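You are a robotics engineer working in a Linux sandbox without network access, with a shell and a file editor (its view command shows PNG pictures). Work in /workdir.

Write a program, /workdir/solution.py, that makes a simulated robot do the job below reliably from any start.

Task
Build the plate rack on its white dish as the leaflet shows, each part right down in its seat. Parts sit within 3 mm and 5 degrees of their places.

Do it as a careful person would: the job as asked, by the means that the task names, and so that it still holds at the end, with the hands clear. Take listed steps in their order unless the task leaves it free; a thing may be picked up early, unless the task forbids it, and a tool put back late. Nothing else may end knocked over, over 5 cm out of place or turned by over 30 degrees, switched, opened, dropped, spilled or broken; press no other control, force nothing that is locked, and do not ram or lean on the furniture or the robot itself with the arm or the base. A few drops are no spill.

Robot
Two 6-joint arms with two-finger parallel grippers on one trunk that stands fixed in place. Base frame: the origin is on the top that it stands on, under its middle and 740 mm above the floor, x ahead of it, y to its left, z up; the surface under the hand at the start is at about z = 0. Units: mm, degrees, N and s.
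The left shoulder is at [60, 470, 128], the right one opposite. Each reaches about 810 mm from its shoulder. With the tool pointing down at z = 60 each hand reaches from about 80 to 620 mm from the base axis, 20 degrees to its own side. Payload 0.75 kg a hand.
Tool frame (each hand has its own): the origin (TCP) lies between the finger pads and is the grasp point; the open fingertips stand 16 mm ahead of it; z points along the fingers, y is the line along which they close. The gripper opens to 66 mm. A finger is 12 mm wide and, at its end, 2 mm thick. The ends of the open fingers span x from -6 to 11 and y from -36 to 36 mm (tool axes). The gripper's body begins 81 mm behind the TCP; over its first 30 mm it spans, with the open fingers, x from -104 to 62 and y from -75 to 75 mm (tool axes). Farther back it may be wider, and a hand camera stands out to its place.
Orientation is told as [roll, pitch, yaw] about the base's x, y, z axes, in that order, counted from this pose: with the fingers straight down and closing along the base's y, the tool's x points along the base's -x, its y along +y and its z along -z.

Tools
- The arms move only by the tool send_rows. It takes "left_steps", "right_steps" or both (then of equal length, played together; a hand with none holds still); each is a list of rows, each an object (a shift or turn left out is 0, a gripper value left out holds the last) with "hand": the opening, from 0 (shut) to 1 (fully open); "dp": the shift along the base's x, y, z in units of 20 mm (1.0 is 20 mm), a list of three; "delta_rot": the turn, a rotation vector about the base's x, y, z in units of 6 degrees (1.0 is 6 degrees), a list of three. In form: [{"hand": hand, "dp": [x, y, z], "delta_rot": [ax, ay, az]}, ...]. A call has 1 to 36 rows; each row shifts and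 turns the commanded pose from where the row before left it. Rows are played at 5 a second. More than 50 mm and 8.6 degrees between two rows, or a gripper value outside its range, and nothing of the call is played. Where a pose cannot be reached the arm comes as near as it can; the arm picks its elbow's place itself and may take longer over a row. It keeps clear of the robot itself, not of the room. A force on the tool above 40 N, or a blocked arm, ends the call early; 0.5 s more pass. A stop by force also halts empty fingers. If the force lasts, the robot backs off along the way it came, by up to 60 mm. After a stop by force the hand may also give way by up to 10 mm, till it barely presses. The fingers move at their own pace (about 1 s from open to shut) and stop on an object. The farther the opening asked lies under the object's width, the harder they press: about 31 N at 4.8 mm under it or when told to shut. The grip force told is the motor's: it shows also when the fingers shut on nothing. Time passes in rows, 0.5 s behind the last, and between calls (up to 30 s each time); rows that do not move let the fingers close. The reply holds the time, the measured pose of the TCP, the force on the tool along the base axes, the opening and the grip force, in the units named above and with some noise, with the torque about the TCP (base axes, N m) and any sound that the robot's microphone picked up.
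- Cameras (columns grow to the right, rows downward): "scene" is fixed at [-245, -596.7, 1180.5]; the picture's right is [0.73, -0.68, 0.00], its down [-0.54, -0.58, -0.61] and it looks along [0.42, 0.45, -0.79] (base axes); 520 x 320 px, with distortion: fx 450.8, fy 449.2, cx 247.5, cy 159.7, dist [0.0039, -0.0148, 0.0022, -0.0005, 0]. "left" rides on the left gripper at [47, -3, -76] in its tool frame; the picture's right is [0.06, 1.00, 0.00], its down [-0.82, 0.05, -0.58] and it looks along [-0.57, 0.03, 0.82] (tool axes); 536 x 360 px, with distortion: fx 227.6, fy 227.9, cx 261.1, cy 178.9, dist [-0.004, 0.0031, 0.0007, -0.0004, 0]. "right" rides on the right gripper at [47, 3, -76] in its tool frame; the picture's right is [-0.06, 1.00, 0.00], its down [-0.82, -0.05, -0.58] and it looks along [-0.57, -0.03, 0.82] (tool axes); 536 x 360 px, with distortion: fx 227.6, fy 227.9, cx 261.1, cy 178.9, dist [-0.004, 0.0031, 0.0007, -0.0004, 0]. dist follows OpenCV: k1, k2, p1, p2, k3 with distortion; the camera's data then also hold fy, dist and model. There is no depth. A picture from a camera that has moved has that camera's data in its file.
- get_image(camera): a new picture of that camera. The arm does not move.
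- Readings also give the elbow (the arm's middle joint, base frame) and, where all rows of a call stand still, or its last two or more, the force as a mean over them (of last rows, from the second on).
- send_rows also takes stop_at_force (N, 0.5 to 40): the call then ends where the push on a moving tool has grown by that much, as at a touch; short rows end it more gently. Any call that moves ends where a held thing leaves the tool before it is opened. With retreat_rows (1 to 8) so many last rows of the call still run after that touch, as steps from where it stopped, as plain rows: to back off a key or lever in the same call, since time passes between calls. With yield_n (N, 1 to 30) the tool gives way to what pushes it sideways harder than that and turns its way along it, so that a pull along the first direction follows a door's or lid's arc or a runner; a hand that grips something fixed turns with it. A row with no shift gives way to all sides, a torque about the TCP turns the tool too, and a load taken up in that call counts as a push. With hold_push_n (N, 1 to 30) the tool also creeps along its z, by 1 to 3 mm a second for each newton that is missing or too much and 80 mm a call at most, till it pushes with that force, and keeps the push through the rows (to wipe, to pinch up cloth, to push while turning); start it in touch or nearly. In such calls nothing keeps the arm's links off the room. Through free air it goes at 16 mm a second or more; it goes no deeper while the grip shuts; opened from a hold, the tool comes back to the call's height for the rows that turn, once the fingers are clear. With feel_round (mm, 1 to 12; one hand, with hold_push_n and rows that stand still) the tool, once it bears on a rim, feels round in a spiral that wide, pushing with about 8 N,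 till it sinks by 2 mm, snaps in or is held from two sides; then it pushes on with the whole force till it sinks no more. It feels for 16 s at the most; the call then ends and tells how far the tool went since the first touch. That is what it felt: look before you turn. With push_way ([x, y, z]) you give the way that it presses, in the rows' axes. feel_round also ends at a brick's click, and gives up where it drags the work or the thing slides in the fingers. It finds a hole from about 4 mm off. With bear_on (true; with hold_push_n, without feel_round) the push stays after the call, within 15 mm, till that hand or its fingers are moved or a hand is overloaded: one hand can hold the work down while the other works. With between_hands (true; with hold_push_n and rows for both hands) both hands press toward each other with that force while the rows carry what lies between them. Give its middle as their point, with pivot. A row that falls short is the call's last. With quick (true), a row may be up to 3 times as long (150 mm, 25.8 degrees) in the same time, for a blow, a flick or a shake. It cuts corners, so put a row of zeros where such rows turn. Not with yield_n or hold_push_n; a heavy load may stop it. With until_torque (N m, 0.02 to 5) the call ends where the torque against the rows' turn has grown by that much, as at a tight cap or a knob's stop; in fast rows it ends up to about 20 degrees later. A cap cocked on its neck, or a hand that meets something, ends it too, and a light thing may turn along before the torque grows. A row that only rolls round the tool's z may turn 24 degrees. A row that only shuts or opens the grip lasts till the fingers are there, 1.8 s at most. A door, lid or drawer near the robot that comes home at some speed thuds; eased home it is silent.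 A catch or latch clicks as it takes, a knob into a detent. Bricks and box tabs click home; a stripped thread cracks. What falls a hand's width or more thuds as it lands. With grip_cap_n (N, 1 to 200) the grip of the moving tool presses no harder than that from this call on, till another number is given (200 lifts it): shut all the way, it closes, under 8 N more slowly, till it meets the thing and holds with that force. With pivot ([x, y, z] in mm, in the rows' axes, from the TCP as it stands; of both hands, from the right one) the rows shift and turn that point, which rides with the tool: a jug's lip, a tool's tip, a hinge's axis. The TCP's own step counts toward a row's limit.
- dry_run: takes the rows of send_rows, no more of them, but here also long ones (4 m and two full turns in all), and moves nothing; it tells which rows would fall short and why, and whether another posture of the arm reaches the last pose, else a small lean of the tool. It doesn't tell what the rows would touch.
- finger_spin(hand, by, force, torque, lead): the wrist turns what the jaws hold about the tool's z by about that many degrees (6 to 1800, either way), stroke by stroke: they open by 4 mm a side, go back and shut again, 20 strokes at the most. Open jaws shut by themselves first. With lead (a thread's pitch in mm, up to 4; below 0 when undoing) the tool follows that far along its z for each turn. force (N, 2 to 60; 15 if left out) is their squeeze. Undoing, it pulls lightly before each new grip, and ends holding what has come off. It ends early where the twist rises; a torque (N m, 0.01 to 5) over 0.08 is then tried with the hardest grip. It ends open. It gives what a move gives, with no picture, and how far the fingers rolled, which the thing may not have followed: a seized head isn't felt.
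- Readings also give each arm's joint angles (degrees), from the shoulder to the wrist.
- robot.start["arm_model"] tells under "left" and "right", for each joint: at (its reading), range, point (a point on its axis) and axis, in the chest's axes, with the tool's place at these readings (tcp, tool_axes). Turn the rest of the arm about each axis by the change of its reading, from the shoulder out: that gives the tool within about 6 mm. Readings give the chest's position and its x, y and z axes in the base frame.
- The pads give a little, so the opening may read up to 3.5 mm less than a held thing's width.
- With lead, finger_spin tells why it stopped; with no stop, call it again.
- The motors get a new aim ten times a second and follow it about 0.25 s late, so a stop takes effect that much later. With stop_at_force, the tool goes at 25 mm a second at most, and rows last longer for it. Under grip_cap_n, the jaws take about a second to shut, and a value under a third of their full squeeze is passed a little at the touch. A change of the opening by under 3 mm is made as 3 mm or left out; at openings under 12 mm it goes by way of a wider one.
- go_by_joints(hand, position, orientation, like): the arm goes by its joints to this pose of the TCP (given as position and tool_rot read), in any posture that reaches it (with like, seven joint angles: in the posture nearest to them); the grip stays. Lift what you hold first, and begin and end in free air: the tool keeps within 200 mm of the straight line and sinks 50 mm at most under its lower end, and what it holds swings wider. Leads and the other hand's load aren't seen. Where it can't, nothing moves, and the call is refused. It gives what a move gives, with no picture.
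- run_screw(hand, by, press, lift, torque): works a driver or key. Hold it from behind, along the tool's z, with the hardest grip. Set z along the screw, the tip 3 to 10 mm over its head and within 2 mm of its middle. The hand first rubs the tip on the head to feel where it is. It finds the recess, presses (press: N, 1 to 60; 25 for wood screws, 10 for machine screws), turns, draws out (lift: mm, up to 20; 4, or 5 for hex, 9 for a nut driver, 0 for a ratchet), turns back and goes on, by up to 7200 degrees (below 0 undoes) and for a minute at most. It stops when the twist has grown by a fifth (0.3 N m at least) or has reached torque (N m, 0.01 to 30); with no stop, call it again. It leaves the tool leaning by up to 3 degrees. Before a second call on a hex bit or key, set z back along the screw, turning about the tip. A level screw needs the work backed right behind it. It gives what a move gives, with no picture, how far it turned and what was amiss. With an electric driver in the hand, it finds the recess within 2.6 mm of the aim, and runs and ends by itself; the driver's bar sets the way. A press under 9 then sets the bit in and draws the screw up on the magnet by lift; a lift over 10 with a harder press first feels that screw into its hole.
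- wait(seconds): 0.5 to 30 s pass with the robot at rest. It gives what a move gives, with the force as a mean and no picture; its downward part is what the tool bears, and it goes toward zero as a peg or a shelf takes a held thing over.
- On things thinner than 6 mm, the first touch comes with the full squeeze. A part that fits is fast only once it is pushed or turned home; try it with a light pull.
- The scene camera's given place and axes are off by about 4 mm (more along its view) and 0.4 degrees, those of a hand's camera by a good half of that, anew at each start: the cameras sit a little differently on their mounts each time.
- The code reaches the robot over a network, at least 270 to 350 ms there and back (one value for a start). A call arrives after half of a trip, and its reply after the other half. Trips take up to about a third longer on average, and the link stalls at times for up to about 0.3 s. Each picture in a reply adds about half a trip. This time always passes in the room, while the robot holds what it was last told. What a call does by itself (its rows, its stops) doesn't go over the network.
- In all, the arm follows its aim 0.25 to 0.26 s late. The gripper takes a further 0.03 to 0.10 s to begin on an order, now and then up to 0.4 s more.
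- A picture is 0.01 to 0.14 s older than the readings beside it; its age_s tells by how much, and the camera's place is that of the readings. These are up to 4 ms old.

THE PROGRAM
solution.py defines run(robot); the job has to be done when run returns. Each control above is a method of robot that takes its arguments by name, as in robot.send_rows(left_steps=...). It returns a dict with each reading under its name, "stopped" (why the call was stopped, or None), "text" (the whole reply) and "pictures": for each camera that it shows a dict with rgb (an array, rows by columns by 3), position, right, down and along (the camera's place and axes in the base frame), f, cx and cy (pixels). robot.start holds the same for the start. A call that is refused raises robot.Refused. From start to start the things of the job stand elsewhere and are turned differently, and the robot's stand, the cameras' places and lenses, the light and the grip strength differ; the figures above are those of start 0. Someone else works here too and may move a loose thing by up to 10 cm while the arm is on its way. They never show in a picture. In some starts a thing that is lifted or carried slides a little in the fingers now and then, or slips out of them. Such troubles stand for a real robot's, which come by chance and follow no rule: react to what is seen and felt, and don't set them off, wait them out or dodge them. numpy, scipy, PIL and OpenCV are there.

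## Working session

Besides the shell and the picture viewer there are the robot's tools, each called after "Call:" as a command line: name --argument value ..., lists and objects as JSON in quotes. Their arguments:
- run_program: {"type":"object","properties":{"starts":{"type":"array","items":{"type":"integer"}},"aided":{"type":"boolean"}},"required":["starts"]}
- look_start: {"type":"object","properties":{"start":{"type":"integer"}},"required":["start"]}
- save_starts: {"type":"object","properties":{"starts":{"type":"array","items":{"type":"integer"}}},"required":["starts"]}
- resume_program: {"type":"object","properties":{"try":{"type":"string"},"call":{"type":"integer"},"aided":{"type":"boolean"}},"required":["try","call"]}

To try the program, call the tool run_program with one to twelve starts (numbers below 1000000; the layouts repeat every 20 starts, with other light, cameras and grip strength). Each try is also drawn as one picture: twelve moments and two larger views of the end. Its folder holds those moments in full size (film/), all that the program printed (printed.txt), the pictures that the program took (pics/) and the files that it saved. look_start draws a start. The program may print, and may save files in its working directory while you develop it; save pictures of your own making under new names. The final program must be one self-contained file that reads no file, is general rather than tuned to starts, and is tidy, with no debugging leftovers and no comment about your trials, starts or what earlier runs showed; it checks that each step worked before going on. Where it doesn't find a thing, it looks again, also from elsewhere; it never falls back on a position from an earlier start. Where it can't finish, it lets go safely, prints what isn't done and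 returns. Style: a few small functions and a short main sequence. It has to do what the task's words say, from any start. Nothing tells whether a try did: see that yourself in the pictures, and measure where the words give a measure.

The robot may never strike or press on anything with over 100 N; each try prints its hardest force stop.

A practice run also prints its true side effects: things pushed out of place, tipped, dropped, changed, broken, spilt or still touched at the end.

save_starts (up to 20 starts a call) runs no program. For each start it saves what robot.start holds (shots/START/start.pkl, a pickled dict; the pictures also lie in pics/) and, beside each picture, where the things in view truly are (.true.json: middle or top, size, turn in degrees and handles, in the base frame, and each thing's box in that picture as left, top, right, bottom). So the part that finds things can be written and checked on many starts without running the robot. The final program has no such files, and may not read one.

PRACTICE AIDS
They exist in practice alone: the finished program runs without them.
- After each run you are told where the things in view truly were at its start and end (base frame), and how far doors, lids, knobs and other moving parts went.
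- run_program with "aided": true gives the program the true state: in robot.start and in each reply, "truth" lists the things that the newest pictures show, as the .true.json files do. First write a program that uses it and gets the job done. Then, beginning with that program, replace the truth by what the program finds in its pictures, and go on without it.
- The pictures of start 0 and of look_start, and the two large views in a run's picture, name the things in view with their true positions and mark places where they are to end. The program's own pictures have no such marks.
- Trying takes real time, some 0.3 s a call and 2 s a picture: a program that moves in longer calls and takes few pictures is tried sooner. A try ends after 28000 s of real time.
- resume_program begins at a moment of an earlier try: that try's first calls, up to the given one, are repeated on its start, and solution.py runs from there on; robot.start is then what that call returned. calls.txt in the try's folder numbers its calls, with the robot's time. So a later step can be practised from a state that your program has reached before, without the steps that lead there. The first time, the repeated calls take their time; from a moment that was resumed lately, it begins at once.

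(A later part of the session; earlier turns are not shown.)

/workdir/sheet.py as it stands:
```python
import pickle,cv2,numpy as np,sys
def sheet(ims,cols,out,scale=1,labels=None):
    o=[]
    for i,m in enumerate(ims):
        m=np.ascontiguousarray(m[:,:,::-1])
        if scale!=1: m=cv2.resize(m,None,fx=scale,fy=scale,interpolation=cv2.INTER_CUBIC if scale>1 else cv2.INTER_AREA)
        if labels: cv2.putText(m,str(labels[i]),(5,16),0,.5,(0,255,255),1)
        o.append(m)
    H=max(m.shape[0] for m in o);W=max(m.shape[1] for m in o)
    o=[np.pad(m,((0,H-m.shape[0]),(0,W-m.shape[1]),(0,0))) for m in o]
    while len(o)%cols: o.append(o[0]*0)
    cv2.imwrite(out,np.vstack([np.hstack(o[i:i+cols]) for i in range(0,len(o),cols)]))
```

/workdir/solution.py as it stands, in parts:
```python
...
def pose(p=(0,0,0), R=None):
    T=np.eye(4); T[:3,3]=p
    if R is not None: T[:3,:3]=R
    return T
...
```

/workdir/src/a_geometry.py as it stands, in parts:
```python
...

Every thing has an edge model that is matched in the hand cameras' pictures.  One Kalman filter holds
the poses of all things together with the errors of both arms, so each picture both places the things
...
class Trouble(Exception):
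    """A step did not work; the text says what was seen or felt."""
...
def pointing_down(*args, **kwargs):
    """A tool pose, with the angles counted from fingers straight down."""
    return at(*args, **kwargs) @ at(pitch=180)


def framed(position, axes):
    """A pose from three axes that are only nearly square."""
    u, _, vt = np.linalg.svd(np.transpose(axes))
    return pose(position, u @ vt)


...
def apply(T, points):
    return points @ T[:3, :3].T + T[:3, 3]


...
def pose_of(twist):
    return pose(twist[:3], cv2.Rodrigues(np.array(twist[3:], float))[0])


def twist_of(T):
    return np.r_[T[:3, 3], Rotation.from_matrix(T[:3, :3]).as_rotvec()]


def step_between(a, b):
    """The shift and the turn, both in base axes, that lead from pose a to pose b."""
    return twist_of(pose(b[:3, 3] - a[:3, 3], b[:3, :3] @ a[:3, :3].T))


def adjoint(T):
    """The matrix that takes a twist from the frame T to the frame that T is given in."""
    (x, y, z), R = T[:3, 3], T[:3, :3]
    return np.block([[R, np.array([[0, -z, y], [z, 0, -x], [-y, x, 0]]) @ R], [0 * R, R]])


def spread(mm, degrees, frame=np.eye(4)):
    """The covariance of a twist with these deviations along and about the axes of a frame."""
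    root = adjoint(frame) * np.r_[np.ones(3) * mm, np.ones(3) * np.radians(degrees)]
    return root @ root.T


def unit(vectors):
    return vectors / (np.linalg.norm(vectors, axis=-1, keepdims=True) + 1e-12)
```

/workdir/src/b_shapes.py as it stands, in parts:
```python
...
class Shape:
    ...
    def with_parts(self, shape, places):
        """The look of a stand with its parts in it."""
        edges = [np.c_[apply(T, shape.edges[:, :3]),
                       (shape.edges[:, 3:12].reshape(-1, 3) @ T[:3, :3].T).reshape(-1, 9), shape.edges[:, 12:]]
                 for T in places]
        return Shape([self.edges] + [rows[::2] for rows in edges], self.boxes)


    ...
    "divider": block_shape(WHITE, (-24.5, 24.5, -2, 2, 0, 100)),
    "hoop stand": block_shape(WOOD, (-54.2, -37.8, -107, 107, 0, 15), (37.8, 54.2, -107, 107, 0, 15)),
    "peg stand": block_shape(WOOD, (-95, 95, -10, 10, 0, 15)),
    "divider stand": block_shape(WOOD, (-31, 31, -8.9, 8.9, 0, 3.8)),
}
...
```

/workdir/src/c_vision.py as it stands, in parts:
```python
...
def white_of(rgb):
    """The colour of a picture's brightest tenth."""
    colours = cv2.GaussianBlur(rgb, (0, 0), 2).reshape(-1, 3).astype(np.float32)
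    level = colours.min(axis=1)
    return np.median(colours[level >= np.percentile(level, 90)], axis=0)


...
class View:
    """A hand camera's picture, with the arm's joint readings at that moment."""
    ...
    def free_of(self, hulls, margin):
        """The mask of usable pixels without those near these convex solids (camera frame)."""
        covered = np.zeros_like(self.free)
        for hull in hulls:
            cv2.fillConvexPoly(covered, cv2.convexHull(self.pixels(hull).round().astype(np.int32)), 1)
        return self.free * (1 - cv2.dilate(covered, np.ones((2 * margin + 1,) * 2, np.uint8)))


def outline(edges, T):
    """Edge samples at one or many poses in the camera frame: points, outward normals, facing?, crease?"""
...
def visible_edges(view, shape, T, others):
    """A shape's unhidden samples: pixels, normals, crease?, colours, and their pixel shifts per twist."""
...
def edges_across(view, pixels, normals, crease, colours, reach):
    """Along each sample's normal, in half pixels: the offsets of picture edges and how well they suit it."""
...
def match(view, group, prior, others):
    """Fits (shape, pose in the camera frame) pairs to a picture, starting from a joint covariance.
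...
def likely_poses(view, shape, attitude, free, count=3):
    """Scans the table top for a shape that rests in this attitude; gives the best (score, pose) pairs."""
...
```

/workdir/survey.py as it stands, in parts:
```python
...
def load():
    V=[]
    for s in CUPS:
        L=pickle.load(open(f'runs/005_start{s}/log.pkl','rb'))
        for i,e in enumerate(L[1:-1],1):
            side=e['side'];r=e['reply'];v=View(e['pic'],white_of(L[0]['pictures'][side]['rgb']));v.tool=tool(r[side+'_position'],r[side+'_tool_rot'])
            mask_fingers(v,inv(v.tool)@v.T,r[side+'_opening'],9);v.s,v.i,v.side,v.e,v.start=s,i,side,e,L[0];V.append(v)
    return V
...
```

```bash
cd /workdir && cat > src/d_arm.py <<'E'
# ---------------------------------------------------------------- arms

JOINTS = [0, 1, 3, 4, 5, 6]
FULL_OPENING = 66.0
BASE, OFFSET, SAG, GAIN, DRIFT, MOUNT = range(6)
ARM_DOUBT = np.array([[10, 10, 6, *np.radians([1.0, 1.0, 1.5])],
                      np.radians([2.5] * 6),
                      np.radians([0, 0.4, 0.6, 0.8, 0.8, 0]),
                      [0.01] * 6,
                      [0.8, 0.8, 0.8, *np.radians([0.2] * 3)],
                      [2, 2, 2, *np.radians([0.3] * 3)]])
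DEAD_BAND = np.radians([0.13, 0.5, 0.42, 0.18, 0.22, 0.1])


def eased(count):
    """Fractions of a way that starts and ends gently."""
    return (1 - np.cos(np.arange(1, count + 1) * np.pi / count)) / 2


class Arm:
    """One arm: its readings, a model of where its tool truly is, and moves that allow for joint friction."""

    def __init__(self, robot, side, slot):
        start, self.robot, self.side, self.slot = robot.start, robot, side, slot
        model, chest = start["arm_model"][side], framed(start["chest position"], start["chest axes"])
        self.zero, self.limits = (np.radians(model[key])[JOINTS] for key in ("at", "range"))
        self.hinges = apply(chest, np.array(model["point"])[JOINTS])
        self.axes = unit(np.array(model["axis"])[JOINTS] @ chest[:3, :3].T)
        self.home = chest @ framed(model["tcp"], model["tool_axes"])
        self.error, self.load, self.held = np.zeros((6, 6)), 0.0, None
        self.read(start)
        self.command, self.bias, self.way = self.chain(self.q)[0], np.zeros(6), np.zeros(6)
        self.last_seen_from = self.command
        self.camera_place = inv(self.command) @ self.camera_of(start["pictures"][side])
        self.white = white_of(start["pictures"][side]["rgb"])

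    @staticmethod
    def camera_of(picture):
        return framed(picture["position"], [picture[axis] for axis in ("right", "down", "along")])

    def read(self, reply):
        told = pointing_down(*reply[self.side + "_position"], *reply[self.side + "_tool_rot"])
        self.q = self.invert(self.chain, told, np.radians(reply[self.side + "_joint angles"])[JOINTS])[0]
        self.opening = reply[self.side + "_opening"]

    def chain(self, q):
        """The tool's pose at these joint angles and the twist of each joint, as a column."""
        T, axes, hinges = np.eye(4), [], []
        for axis, hinge, angle in zip(self.axes, self.hinges, q - self.zero):
            axes.append(T[:3, :3] @ axis)
            hinges.append(apply(T, hinge))
            turn = cv2.Rodrigues(axis * angle)[0]
            T = T @ pose(hinge - turn @ hinge, turn)
        return T @ self.home, np.c_[np.cross(hinges, axes), axes].T, hinges

    def weight_torques(self, q):
        """What the links' weight and the load put on each joint, in N m."""
        T, twists, hinges = self.chain(q)
        masses = [(0.8, (hinges[1] + hinges[2]) / 2, 2), (0.8, (hinges[2] + hinges[4]) / 2, 3),
                  (0.9, apply(T, -110 * AXES[2]), 6), (self.load, T[:3, 3], 6)]
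        return sum(-9.81e-3 * kg * (twists[2] + twists[3] * y - twists[4] * x) * (np.arange(6) < joints)
                   for kg, (x, y, _), joints in masses)

    def true_chain(self, q):
        """Like chain, with the arm's errors as far as they are known."""
        error, foot = self.error, pose(self.hinges[0])
        T, twists, _ = self.chain(q + error[OFFSET] + error[SAG] * self.weight_torques(q)
                                  + error[GAIN] * (q - self.zero))
        stand = foot @ pose_of(error[BASE]) @ inv(foot)
        return stand @ T @ pose_of(error[DRIFT]), adjoint(stand) @ twists

    def tool(self, q=None):
        return self.true_chain(self.q if q is None else q)[0]

    def mount(self):
        return self.camera_place @ pose_of(self.error[MOUNT])

    def twists(self, q, size, camera=False):
        """How the tool, or its camera, moves with each number of the filter's state."""
        T, joints = self.true_chain(q)
        matrix = np.zeros((6, size))
        matrix[:, self.slot] = np.hstack([adjoint(pose(self.hinges[0])), joints, joints * self.weight_torques(q),
                                          joints * (q - self.zero), adjoint(T), adjoint(T @ self.mount()) * camera])
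        return matrix

    def correct(self, change):
        self.error += change.reshape(6, 6)

    @staticmethod
    def invert(chain, goal, q):
        """Joint angles near q that bring the tool to the goal, and whether they get it there."""
        weight = np.array([1, 1, 1, 200, 200, 200])
        for _ in range(25):
            T, twists = chain(q)[:2]
            miss = step_between(T, goal) * weight
            if np.linalg.norm(miss) < 0.01:
                return q, True
            slope = adjoint(pose(-T[:3, 3])) @ twists * weight[:, None]
            step = np.linalg.solve(slope.T @ slope + 4 * np.eye(6), slope.T @ miss)
            q = (q + step * min(1, 0.5 / np.abs(step).max()) + np.pi) % (2 * np.pi) - np.pi
        return q, False

    def solve(self, goal, margin=3):
        """The readings at which the tool truly is at the goal, or None if that is not well within reach."""
        x, y, _ = apply(goal, -200 * AXES[2]) - self.hinges[1]
        waist = -np.arctan2(y, x)
        seed = np.array([waist, 0.2, 1.3, 0, 1.5, 0])
        seed[5] = np.arctan2(*(inv(goal) @ self.chain(seed)[0])[1::-1, 0])
        q, there = self.invert(self.true_chain, goal, seed)
        room = np.minimum(q - self.limits[:, 0], self.limits[:, 1] - q) - np.radians([0, 0, 22, 0, 0, 0])
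        return q if there and np.degrees(room.min()) > margin else None

    def picture(self):
        picture = self.robot.get_image(camera=self.side)["pictures"][self.side]
        self.q = self.invert(self.chain, self.camera_of(picture) @ inv(self.camera_place), self.q)[0]
        return View(picture, self)

    def send(self, rows):
        for first in range(0, len(rows), 36):
            reply = self.robot.send_rows(**{self.side + "_steps": rows[first:first + 36]})
            self.read(reply)
            if reply["stopped"]:
                self.command, self.bias, self.way = self.chain(self.q)[0], np.zeros(6), np.zeros(6)
                raise Trouble(f"the {self.side} arm was stopped: {reply['stopped']}")

    def follow(self, path, learn=True):
        """Plays joint readings, one a row, aiming each joint past its dead band on the way it turns."""
        rows, turned_at = [], self.q.copy()
        for q in path:
            moved = np.abs(q - turned_at) > np.radians(0.03)
            self.way[moved], turned_at[moved] = np.sign(q - turned_at)[moved], q[moved]
            aim = q + self.bias + self.way * DEAD_BAND
            before, self.command = self.command, self.chain(aim)[0]
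            step = step_between(before, self.command) / np.repeat([20, np.radians(6)], 3)
            count = int(max(np.linalg.norm(step[:3]) / 2.4, np.linalg.norm(step[3:]) / 1.4)) + 1
            rows += [{"dp": (step[:3] / count).tolist(), "delta_rot": (step[3:] / count).tolist()}] * count
        self.send(rows)
        if learn:
            self.bias = np.clip(self.bias + 0.8 * (path[-1] - self.q), -0.04, 0.04)

    def slide(self, goal, speed=8.0, learn=True):
        """Moves the tool straight to the goal, at so many mm a row."""
        start, q, path = self.tool(), self.q, []
        step = step_between(start, goal)
        for part in eased(int(max(np.linalg.norm(step[:3]), 200 * np.linalg.norm(step[3:])) / speed) + 2):
            turn = pose_of(step * part)
            q, there = self.invert(self.true_chain, pose(start[:3, 3] + turn[:3, 3], (turn @ start)[:3, :3]), q)
            if not there:
                raise Trouble(f"the {self.side} arm cannot reach that far")
            path.append(q)
        self.follow(path, learn)

    def settle(self, goal, point=np.zeros(3), within=0.7, tries=4):
        """Slides again and again until this point of the tool frame is where the goal puts it."""
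        for _ in range(tries):
            if np.linalg.norm(apply(self.tool(), point) - apply(goal, point), axis=-1).max() < within:
                return
            self.slide(goal)

    def set_opening(self, opening):
        rows = int(abs(opening - self.opening) / 12) + 2
        self.send([{"hand": min(1.0, opening / FULL_OPENING)}] * rows)


E
cat > src/e_scene.py <<'E'
# ---------------------------------------------------------------- what is known of the scene

GOOD_MATCH = 0.2


class Thing:
    """A part or a fixture; its pose T is in the base frame, or in the tool frame of the arm that holds it."""

    def __init__(self, kind, slot):
        self.kind, self.shape, self.slot = kind, SHAPES[kind], slot
        self.T, self.holder, self.seat, self.lost, self.hits, self.matched = None, None, None, True, 0, False

    def world(self):
        return self.holder.tool() @ self.T if self.holder else self.T

    def twists(self, size):
        """How the thing moves with each number of the filter's state."""
        matrix = self.holder.twists(self.holder.q, size) if self.holder else np.zeros((6, size))
        matrix[:, self.slot] += adjoint(self.world())
        return matrix

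    def correct(self, change):
        if not self.lost:
            self.T = self.T @ pose_of(change)


class Scene:
    """The Kalman filter over both arms' errors and all things' poses."""

    def __init__(self, robot, kinds):
        self.arms = [Arm(robot, side, slice(36 * k, 36 * k + 36)) for k, side in enumerate(("left", "right"))]
        self.things = [Thing(kind, slice(72 + 6 * k, 78 + 6 * k)) for k, kind in enumerate(kinds)]
        self.size = 72 + 6 * len(kinds)
        self.cov = np.diag(np.r_[np.tile(ARM_DOUBT.ravel(), 2), np.ones(6 * len(kinds))] ** 2)

    def of_kind(self, kind):
        return [thing for thing in self.things if thing.kind == kind]

    def known(self, *but):
        return [thing for thing in self.things if not thing.lost and thing not in but]

    def put(self, thing, T, doubt, moves_with=None, holder=None):
        """Gives a thing a new pose, whose error is that of something else (its twists) plus a doubt."""
        link = np.zeros((6, self.size)) if moves_with is None else adjoint(inv(T)) @ moves_with
        rows = link @ self.cov
        self.cov[thing.slot], self.cov[:, thing.slot] = rows, rows.T
        self.cov[thing.slot, thing.slot] = rows @ link.T + doubt
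        thing.T, thing.holder, thing.lost, thing.hits = T, holder, False, 0

    def loosen(self, thing, doubt):
        self.cov[thing.slot, thing.slot] += doubt
        thing.hits = 0

    def drift(self, arm, keep, scale=1.0):
        """Lets the part of an arm's error that its model doesn't explain fade to this share, and adds a new one."""
        numbers = np.arange(self.size)[arm.slot].reshape(6, 6)[DRIFT]
        arm.error[DRIFT] *= keep
        self.cov[numbers] *= keep
        self.cov[:, numbers] *= keep
        self.cov[numbers, numbers] += (1 - keep ** 2) * (scale * ARM_DOUBT[DRIFT]) ** 2

    def update(self, view, group, least=GOOD_MATCH):
        """Corrects the state by these things' edges in a picture; False if those in view don't match."""
        into_camera = inv(view.camera())
        placed = {thing: (thing.shape, into_camera @ thing.world()) for thing in self.known()}
        group = [thing for thing in group if len(visible_edges(view, *placed[thing], [])[0]) >= 10]
        if not group:
            return True
        camera = view.arm.twists(view.q, self.size, camera=True)
        H = np.vstack([adjoint(inv(thing.world())) @ (thing.twists(self.size) - camera) for thing in group])
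        prior = H @ self.cov @ H.T + np.kron(np.eye(len(group)), spread(0.12, 0.06))
        twist, information, scores = match(view, [placed.pop(thing) for thing in group], prior, list(placed.values()))
        good = [thing for thing, score in zip(group, scores) if len(score) >= 10 and score.mean() > least]
        if len(good) < len(group):
            return bool(good) and self.update(view, good, least)
        gain = self.cov @ H.T
        change = gain @ np.linalg.solve(prior, twist)
        self.cov -= gain @ np.linalg.solve(np.eye(len(prior)) + information @ prior, information) @ gain.T
        self.cov = (self.cov + self.cov.T) / 2
        for member in self.arms + self.things:
            member.correct(change[member.slot])
        for thing in group:
            thing.hits, thing.matched = thing.hits + 1, True
        return True

    def observe(self, view, things):
        """Takes in a picture: first the things that are well known, all together, then each of the others."""
        arm, told = view.arm, view.arm.chain(view.q)[0]
        way = np.linalg.norm(step_between(arm.last_seen_from, told) * (1, 1, 1, 200, 200, 200))
        arm.last_seen_from = told
        self.drift(arm, np.exp(-(way + 1) / 100))
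        for thing in things:
            thing.matched = False
        steady = [thing for thing in things if thing.hits >= 2 and not thing.holder]
        if not self.update(view, steady):
            self.drift(arm, 0, 4)
            self.update(view, steady, 1.3 * GOOD_MATCH)
        for thing in things:
            if thing not in steady:
                self.update(view, [thing])

    def detect(self, thing, views, attitudes):
        """Searches pictures for a thing whose place isn't known; True if it was found."""
        shape, best = thing.shape, (0.05, None, None)
        if thing.kind in STANDS:
            shape = shape.with_parts(SHAPES[STANDS[thing.kind][0]], STANDS[thing.kind][1])
        guesses = []
        for view in views:
            placed = [(other.shape, inv(view.camera()) @ other.world()) for other in self.known()]
            hulls = [apply(T, np.array(list(product(*box)))) for other, T in placed for box in other.boxes]
            free = view.free_of([hull for hull in hulls if hull[:, 2].min() > 20], 2)
            guesses += [(*guess, view, placed) for attitude in attitudes
                        for guess in likely_poses(view, shape, attitude, free)]
        for _, T, view, placed in sorted(guesses, key=lambda guess: -guess[0])[:8]:
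            seen, level = inv(view.camera()) @ T, pose((0, 0, 0), T[:3, :3].T)
            prior = spread((4, 4, 5), (4, 4, 3), level)
            twist, _, (scores,) = match(view, [(shape, seen)], prior, placed)
            merit = (scores - GOOD_MATCH).sum() / outline(shape.edges, seen)[2].sum()
            best = max(best, (merit, T @ pose_of(twist), view), key=lambda entry: entry[0])
        _, T, view = best
        if view:
            self.adopt(thing, T, view, views)
        return view is not None

    def adopt(self, thing, T, view, views):
        """Enters a thing that was found in one view, and refines its pose by all the views."""
        doubt = spread(3, 3)
        self.put(thing, T, doubt, view.arm.twists(view.q, self.size, camera=True))
        if thing.kind == "dish" or thing.kind in STANDS:
            self.rest_on_board(thing)
        for other in [view] + [other for other in views if other is not view]:
            self.observe(other, [thing])

    def rest_on_board(self, thing):
        """Takes in that a fixture stands level on the board."""
        H = np.eye(self.size)[thing.slot][2:5]
        miss = np.r_[BOARD_TOP - thing.T[2, 3], -thing.T[2, 1], thing.T[2, 0]]
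        gain = self.cov @ H.T @ np.linalg.inv(H @ self.cov @ H.T + spread(0.2, 0.05)[2:5, 2:5])
        self.cov -= gain @ H @ self.cov
        for member in self.arms + self.things:
            member.correct((gain @ miss)[member.slot])


E
cat > build.py <<'E'
import glob,sys
parts=sorted(glob.glob('/workdir/src/[a-y]_*.py'))
s=''.join(open(p).read() for p in parts).rstrip()+'\n'
open('/workdir/prog.py','w').write(s)
if len(sys.argv)>1:
    if sys.argv[1]=='debug': s+='\n\n'+open('/workdir/src/z_debug.py').read()
    open('/workdir/solution.py','w').write(s)
print(len(s.splitlines()),'lines')
E
cat > viz.py <<'E'
from prog import *
from sheet import sheet
np.set_printoptions(suppress=True,linewidth=200,precision=2)
def overlay(scene,view,s=2,things=None):
    m=cv2.resize(np.clip(view.image**.8*230,0,255).astype(np.uint8),None,fx=s,fy=s,interpolation=cv2.INTER_CUBIC)
    C=inv(view.camera());placed={t:(t.shape,C@t.world()) for t in scene.known()};out={}
    for t in things or placed:
        e=visible_edges(view,*placed[t],[p for k,p in placed.items() if k is not t])
        if len(e[0])<1: continue
        off,su=edges_across(view,*e[:4],3);q=(su*np.exp(-.5*(off/.8)**2)).max(1);out[t]=(len(q),q.mean())
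        for (u,w),c in zip(e[0],q): cv2.circle(m,(int((u+.5)*s),int((w+.5)*s)),1 if s>=2 else 0,(0,255,0) if c>.2 else (255,0,255),-1)
    return m,out
def show(T): return np.r_[T[:3,3],Rotation.from_matrix(T[:3,:3]).as_euler('xyz',degrees=True)].round(1)
E
cat > t_survey.py <<'E'
from viz import *
import pickle,sys,time,types
s=int(sys.argv[1]);L=pickle.load(open(f'runs/005_start{s}/log.pkl','rb'))
robot=types.SimpleNamespace(start=L[0])
KINDS=["dish","hoop stand","peg stand","rail","rail","bar","bar","cup","divider stand"]+["hoop"]*6+["peg"]*4+["divider"]
sc=Scene(robot,KINDS);A=dict(zip(('left','right'),sc.arms))
def mk(i):
    e=L[i];a=A[e['side']];a.read(e['reply']);robot.get_image=lambda camera:{'pictures':{camera:e['pic']}};return a.picture()
first=(1,10,12,15,20,29,32,38);views=[mk(i) for i in first]
for t in sc.things[:9]:
    t0=time.time();ok=sc.detect(t,views,[at(z=16)]);print(t.kind,ok,ok and show(t.T),t.hits,round(time.time()-t0,1))
    if ok and t.kind in STANDS:
        k,P=STANDS[t.kind]
        for p,T in zip(sc.of_kind(k),P): sc.put(p,t.T@T,spread(.7,2.5),t.twists(sc.size))
for i in range(1,39):
    v=mk(i);t0=time.time();C0=v.camera();sc.observe(v,sc.known());dt=time.time()-t0;m,o=overlay(sc,v);d=twist_of(inv(C0)@v.camera())
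    print(i,round(dt,1),np.linalg.norm(d[:3]).round(1),np.degrees(np.linalg.norm(d[3:])).round(1),' '.join(f"{t.kind[0]+t.kind[-1]}{n}:{int(q*100)}{'' if t.matched else '!'}" for t,(n,q) in o.items() if n>=10))
for t in sc.known(): print(t.kind,show(t.T))
for a in sc.arms: print(a.error*np.array([[1,1,1,57,57,57],[57]*6,[57]*6,[100]*6,[1,1,1,57,57,57],[1,1,1,57,57,57]]))
E
export OMP_NUM_THREADS=1; python build.py && python t_survey.py 3
```

```text
752 lines
dish True [305.7   4.   15.7   0.    0.    0.1] 8 14.7
hoop stand False False 0 10.0
peg stand True [ 454.2 -306.3   16.1    0.    -0.    90.1] 1 9.7
rail True [445.4   1.7  16.5  -0.8  -0.1  90.2] 6 7.8
rail True [470.  265.5  39.1  -0.2  -0.9  89.9] 2 7.9
bar True [419.9 316.9  16.7  -0.6  -0.3  90.1] 4 5.8
bar True [ 452.4 -313.8   15.7   -3.9  -14.7   91.7] 1 5.7
cup True [ 256.5 -250.1   16.9   -0.2   -0.3   22.1] 2 5.7
divider stand True [ 295.5 -368.9   16.1   -0.     0.    89.8] 2 7.5
1 0.1 0.7 0.2 dh425:52 rl104:46 rl124:1! br54:55
2 0.1 1.1 0.1 dh305:49 rl144:39 rl71:0!
3 0.1 1.0 0.1 dh113:47 rl52:42 rl15:0! br17:23
4 0.1 1.3 0.2 dh255:48 rl169:35 rl57:0!
5 0.1 1.6 0.3 dh229:45 pd75:21 br108:6! cp139:31 pg26:46 pg32:52 pg24:50
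6 0.0 1.4 0.3 dh292:41 rl100:27
7 0.1 0.9 0.2 dh511:44 rl100:44 cp78:34
8 0.1 1.6 0.2 dh401:46 rl51:34 rl64:0! br10:22!
9 0.1 0.2 0.1 dh264:51 rl44:48 rl40:0! br11:0!
10 0.1 0.6 0.2 dh179:39 pd63:25 rl193:41 br47:9!
11 0.1 3.4 0.1 dh137:45 rl146:47 rl67:37 br141:43
12 0.0 3.1 0.5 dh94:43 rl41:43 rl101:28 br157:42
13 0.1 1.4 0.2 dh124:38 rl54:43 rl213:26 br134:58
14 0.1 1.0 0.3 dh50:58 rl114:46 rl219:23 br153:54
15 0.1 0.6 0.1 dh175:55 rl73:2! br71:47
16 0.1 1.4 0.3 dh332:32 pd41:16! rl121:41 rl155:3! br198:42
17 0.1 0.6 0.2 dh505:43 pd98:20 rl159:42 br92:3! cp18:4!
18 0.1 0.8 0.3 dh262:46 rl83:42 rl84:5! br119:47
19 0.1 0.4 0.3 dh173:49 rl180:2! br234:49
20 0.2 1.6 0.2 dh572:42 pd30:11! rl132:45 br13:4! cp245:51 dd43:21 dr38:18!
21 0.1 0.7 0.1 dh445:41 rl154:39 cp101:42
22 0.0 0.7 0.2 dh164:35 rl52:35 cp58:33
23 0.1 0.6 0.3 dh370:34 rl169:37 cp22:46
24 0.1 1.0 0.1 dh240:45 rl62:2! br160:34
25 0.1 1.3 0.2 dh428:43 rl232:43 rl34:1! cp150:26
26 0.1 1.1 0.1 dh513:35 rl102:45 br33:34
27 0.1 1.6 0.4 dh398:39 pd33:6! rl80:34 br15:5! cp66:28
28 0.1 1.2 0.0 dh285:35 rl48:40 cp245:41 dd19:3! dr15:1!
29 0.1 2.1 0.2 dh222:40 rl173:44 rl202:16 br124:40
30 0.1 0.8 0.3 dh87:21 rl220:42 rl197:4! br79:50
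31 0.1 1.3 0.3 dh277:49 pd13:29 rl45:44 br82:23 cp99:46 dd49:6! pg27:43 dr53:7!
32 0.1 1.9 0.1 dh115:37 pd34:27 rl67:44 br105:28 pg31:48 pg29:45 pg30:28
33 0.2 1.3 0.3 dh372:38 pd26:17! rl142:50 br108:25 cp148:53 dd36:9! pg12:49 pg12:33 pg32:53 pg42:49 dr42:28
34 0.1 1.0 0.2 dh233:58 pd39:32 br79:9! cp257:45 pg53:50 pg20:59
35 0.2 1.7 0.2 dh358:36 pd52:28 rl94:35 br97:2! cp232:48 dd26:19 pg28:35 pg14:41 dr26:33
36 0.0 5.3 0.2 dh154:57 cp145:51 dd50:24 dr101:37
37 0.1 1.1 0.2 dh321:57 pd40:36 br50:5! cp212:40 dd26:3! dr30:5!
38 0.2 1.5 0.3 dh263:49 pd98:25 br210:6! cp230:48 dd49:12! pg36:53 pg53:64 pg51:64 pg41:65 dr81:41
dish [298.    1.6  15.6   0.1  -0.   -0.1]
peg stand [ 444.1 -310.6   16.     0.     0.    89.9]
rail [439.5   0.2  15.   -0.5   0.   89.8]
rail [464.7 267.7  35.2  -0.1  -1.3  90.2]
bar [414.8 316.1  15.7  -0.4  -0.1  90. ]
bar [ 442.9 -314.1   12.9   -1.8  -14.    91.1]
cup [ 250.7 -249.2   15.8   -0.1    0.    21.8]
divider stand [ 288.  -366.4   16.2   -0.     0.    89.6]
peg [ 443.5 -382.8   19.4   -0.2   -0.1   89.9]
peg [ 443.5 -334.6   19.    -0.1   -0.1   89.9]
peg [ 444.4 -286.4   19.4   -0.6   -0.1   89.9]
peg [ 444.2 -238.4   19.5   -0.4    0.1   89.9]
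divider [ 288.1 -366.6   16.2    3.1    0.6   90. ]
[[-3.85  1.76  1.72  0.22  0.23 -0.1 ]
 [ 0.64 -0.15  0.04 -1.9   0.52  0.08]
 [ 0.    0.03 -0.07  0.08 -0.05  0.  ]
 [ 0.18  0.08  0.52 -0.02  0.2  -0.09]
 [ 0.28  0.34 -0.08 -0.07  0.07 -0.01]
 [ 0.22 -4.15  1.95 -0.24  0.01 -0.  ]]
[[-1.53 -0.67  0.94  0.01  0.67 -0.69]
 [-0.17 -0.11 -0.68  2.    3.53 -2.48]
 [ 0.    0.02 -0.09  0.14  0.26  0.  ]
 [ 0.35  0.04  0.49  0.02  0.46  0.03]
 [-0.42 -0.34 -0.31 -0.11 -0.04 -0.13]
 [ 1.21 -2.65 -1.51 -0.    0.07 -0.05]]
```

```bash
cd /workdir && cat > t2.py <<'E'
from viz import *
import pickle,sys,time,types
s=3;L=pickle.load(open(f'runs/005_start{s}/log.pkl','rb'))
robot=types.SimpleNamespace(start=L[0])
KINDS=["dish","hoop stand","peg stand","rail","rail","bar","bar","cup","divider stand"]+["hoop"]*6+["peg"]*4+["divider"]
sc=Scene(robot,KINDS);A=dict(zip(('left','right'),sc.arms))
def mk(i):
    e=L[i];a=A[e['side']];a.read(e['reply']);robot.get_image=lambda camera:{'pictures':{camera:e['pic']}};return a.picture()
W=[at(305.3,0,16),at(290.5,314.5,16),at(451,-311.5,16,yaw=90),at(446,-1,16,yaw=90),at(492,-1,16,yaw=90),at(421,314,16,yaw=90),at(476,314,16,yaw=90),at(259,-250,16,yaw=22),at(295.5,-366.5,16,yaw=90)]
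for t,T in zip(sc.things,W):
    sc.put(t,T,spread(.5,.2));t.hits=2
    if t.kind in STANDS:
        k,P=STANDS[t.kind]
        for p,T in zip(sc.of_kind(k),P): sc.put(p,t.T@T,spread(.7,2.5),t.twists(sc.size))
ims=[]
for i in range(1,39):
    v=mk(i);sc.observe(v,sc.known());m,o=overlay(sc,v)
    if i in(15,19,16,38): ims.append(m);print(i,' '.join(f"{t.kind[0]+t.kind[-1]}{n}:{int(q*100)}{'' if t.matched else '!'}" for t,(n,q) in o.items() if n>=10))
sheet(ims,2,'v/a.png',.85)
E
export OMP_NUM_THREADS=1; python t2.py
```

```text
15 dh168:52 hd172:22 br71:46 br92:39 hp58:23 hp39:28 hp25:18 hp64:24 hp28:29 hp37:36
16 dh238:39 hd189:22 pd41:17! rl121:41 rl19:34 br179:41 br189:40 hp58:19 hp66:25 hp68:21 hp93:14! hp83:28 hp88:28
19 dh174:49 hd286:15! br234:48 br234:36 hp45:22 hp98:26 hp109:28 hp95:23 hp63:28 hp42:28
38 dh260:49 pd150:18! cp227:48 dd48:8! pg38:50 pg62:55 pg64:55 pg64:51 dr81:40
```

View /workdir/v/a.png

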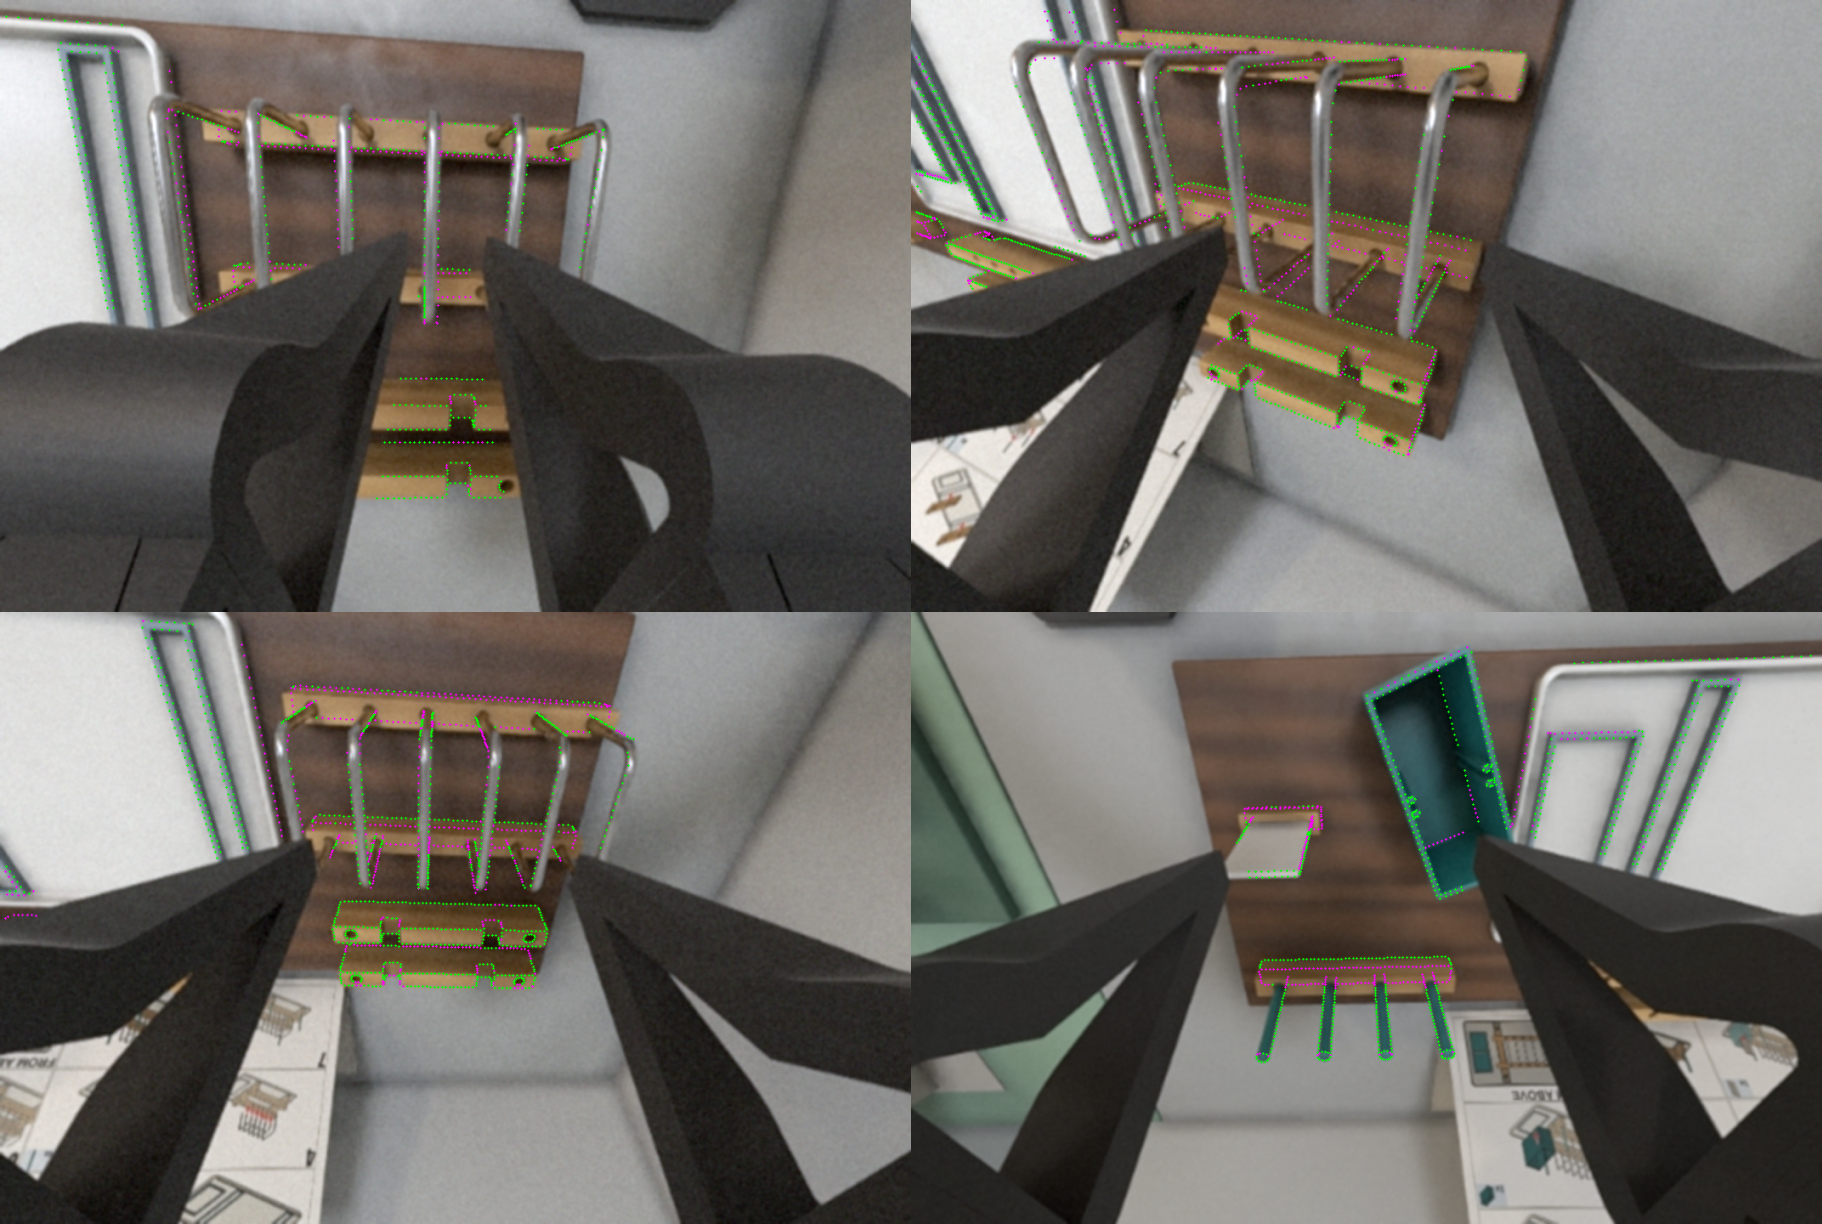

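```bash
cd /workdir && sed -i 's/-107, 107, 0, 15)/-107, 107, 0, 31)/g; s/(-95, 95, -10, 10, 0, 15)/(-95, 95, -10, 10, 0, 31)/; s/(-31, 31, -8.9, 8.9, 0, 3.8)/(-31, 31, -8.9, 8.9, 0, 19.8)/' src/b_shapes.py && sed -i 's/\[\[10, 10, 6,/[[6, 6, 4,/' src/d_arm.py && export OMP_NUM_THREADS=1 && python build.py && python t2.py && sed -i 's/^    print(i,round(dt/    if i%4==0: print(i,round(dt/' t_survey.py && python t_survey.py 3 | head -32
```

```text
752 lines
15 dh171:54 hd187:32 br72:45 br94:39 hp55:30 hp36:24 hp27:30 hp73:25 hp35:29 hp33:39
16 dh237:38 hd195:46 pd31:25 rl130:39 rl27:26 br178:41 br188:40 hp52:34 hp66:31 hp58:30 hp90:32 hp71:30 hp77:37
19 dh175:49 hd305:41 rl10:0! br234:46 br234:35 hp35:21 hp65:27 hp100:31 hp85:27 hp55:33 hp35:29
38 dh260:49 pd158:48 cp227:48 dd61:30 pg33:58 pg54:63 pg54:63 pg54:60 dr69:31
dish True [305.    3.1  15.7   0.    0.    0.1] 8 12.3
hoop stand False False 0 7.7
peg stand True [ 448.1 -311.9   16.1   -0.     0.    89.8] 4 7.5
rail True [443.5  -0.2  16.6  -0.6  -0.1  89.9] 6 5.7
rail True [420.1 327.4  38.7   0.1  -1.8  89.7] 3 5.8
bar True [476.3 315.2  16.   -0.3  -0.   89.5] 4 5.4
bar False False 0 5.1
cup True [ 255.  -251.    16.     0.    -0.3   21.8] 2 4.3
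divider stand True [445.7 -56.5  16.    0.   -0.   90. ] 1 5.7
4 0.0 1.5 0.2 dh254:49 rl160:36 dd27:8! dr50:22
8 0.1 1.5 0.2 dh402:46 rl34:41 rl26:0! br13:26 dd36:16!
12 0.0 4.3 0.4 dh94:46 rl41:39 rl138:22 br139:45
16 0.1 1.5 0.5 dh332:32 pd29:25 rl87:40 rl166:15! br166:44 dd42:18! dr49:4!
20 0.1 1.2 0.2 dh571:42 pd37:33 rl103:44 cp245:51 dd42:15! dr76:0!
24 0.0 0.9 0.2 dh244:45 rl164:7! br47:34
28 0.1 0.7 0.1 dh287:35 rl47:41 cp245:41
32 0.1 0.4 0.2 dh116:37 pd139:50 rl67:44 dd19:14! pg29:49 pg12:47 pg32:27 pg11:29 dr16:0!
36 0.0 0.3 0.2 dh154:56 cp146:52
dish [299.8  -0.9  15.8   0.    0.   -0.6]
peg stand [ 442.8 -314.4   16.1   -0.     0.    89.5]
rail [441.2  -3.5  15.1  -0.4  -0.   89.4]
rail [418.8 324.2  35.6   0.1  -1.4  89.5]
bar [474.5 312.1  15.4  -0.4   0.   89.4]
cup [ 250.4 -251.3   16.1   -0.1    0.1   21.3]
divider stand [440.8 -61.6  15.8  -0.    0.   89.2]
peg [ 442.1 -386.5   19.5    0.1    0.1   89.5]
peg [ 442.2 -338.3   19.     0.2   -0.1   89.5]
peg [ 443.5 -290.2   19.4   -0.2   -0.    89.4]
peg [ 443.8 -242.1   19.4   -0.2    0.1   89.4]
divider [440.6 -61.9  15.5  -1.9   1.1  89.5]
[[ 1.64  1.5   2.08  0.42  0.31 -0.  ]
 [ 1.2  -0.47 -0.25 -1.86  0.41  0.08]
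```

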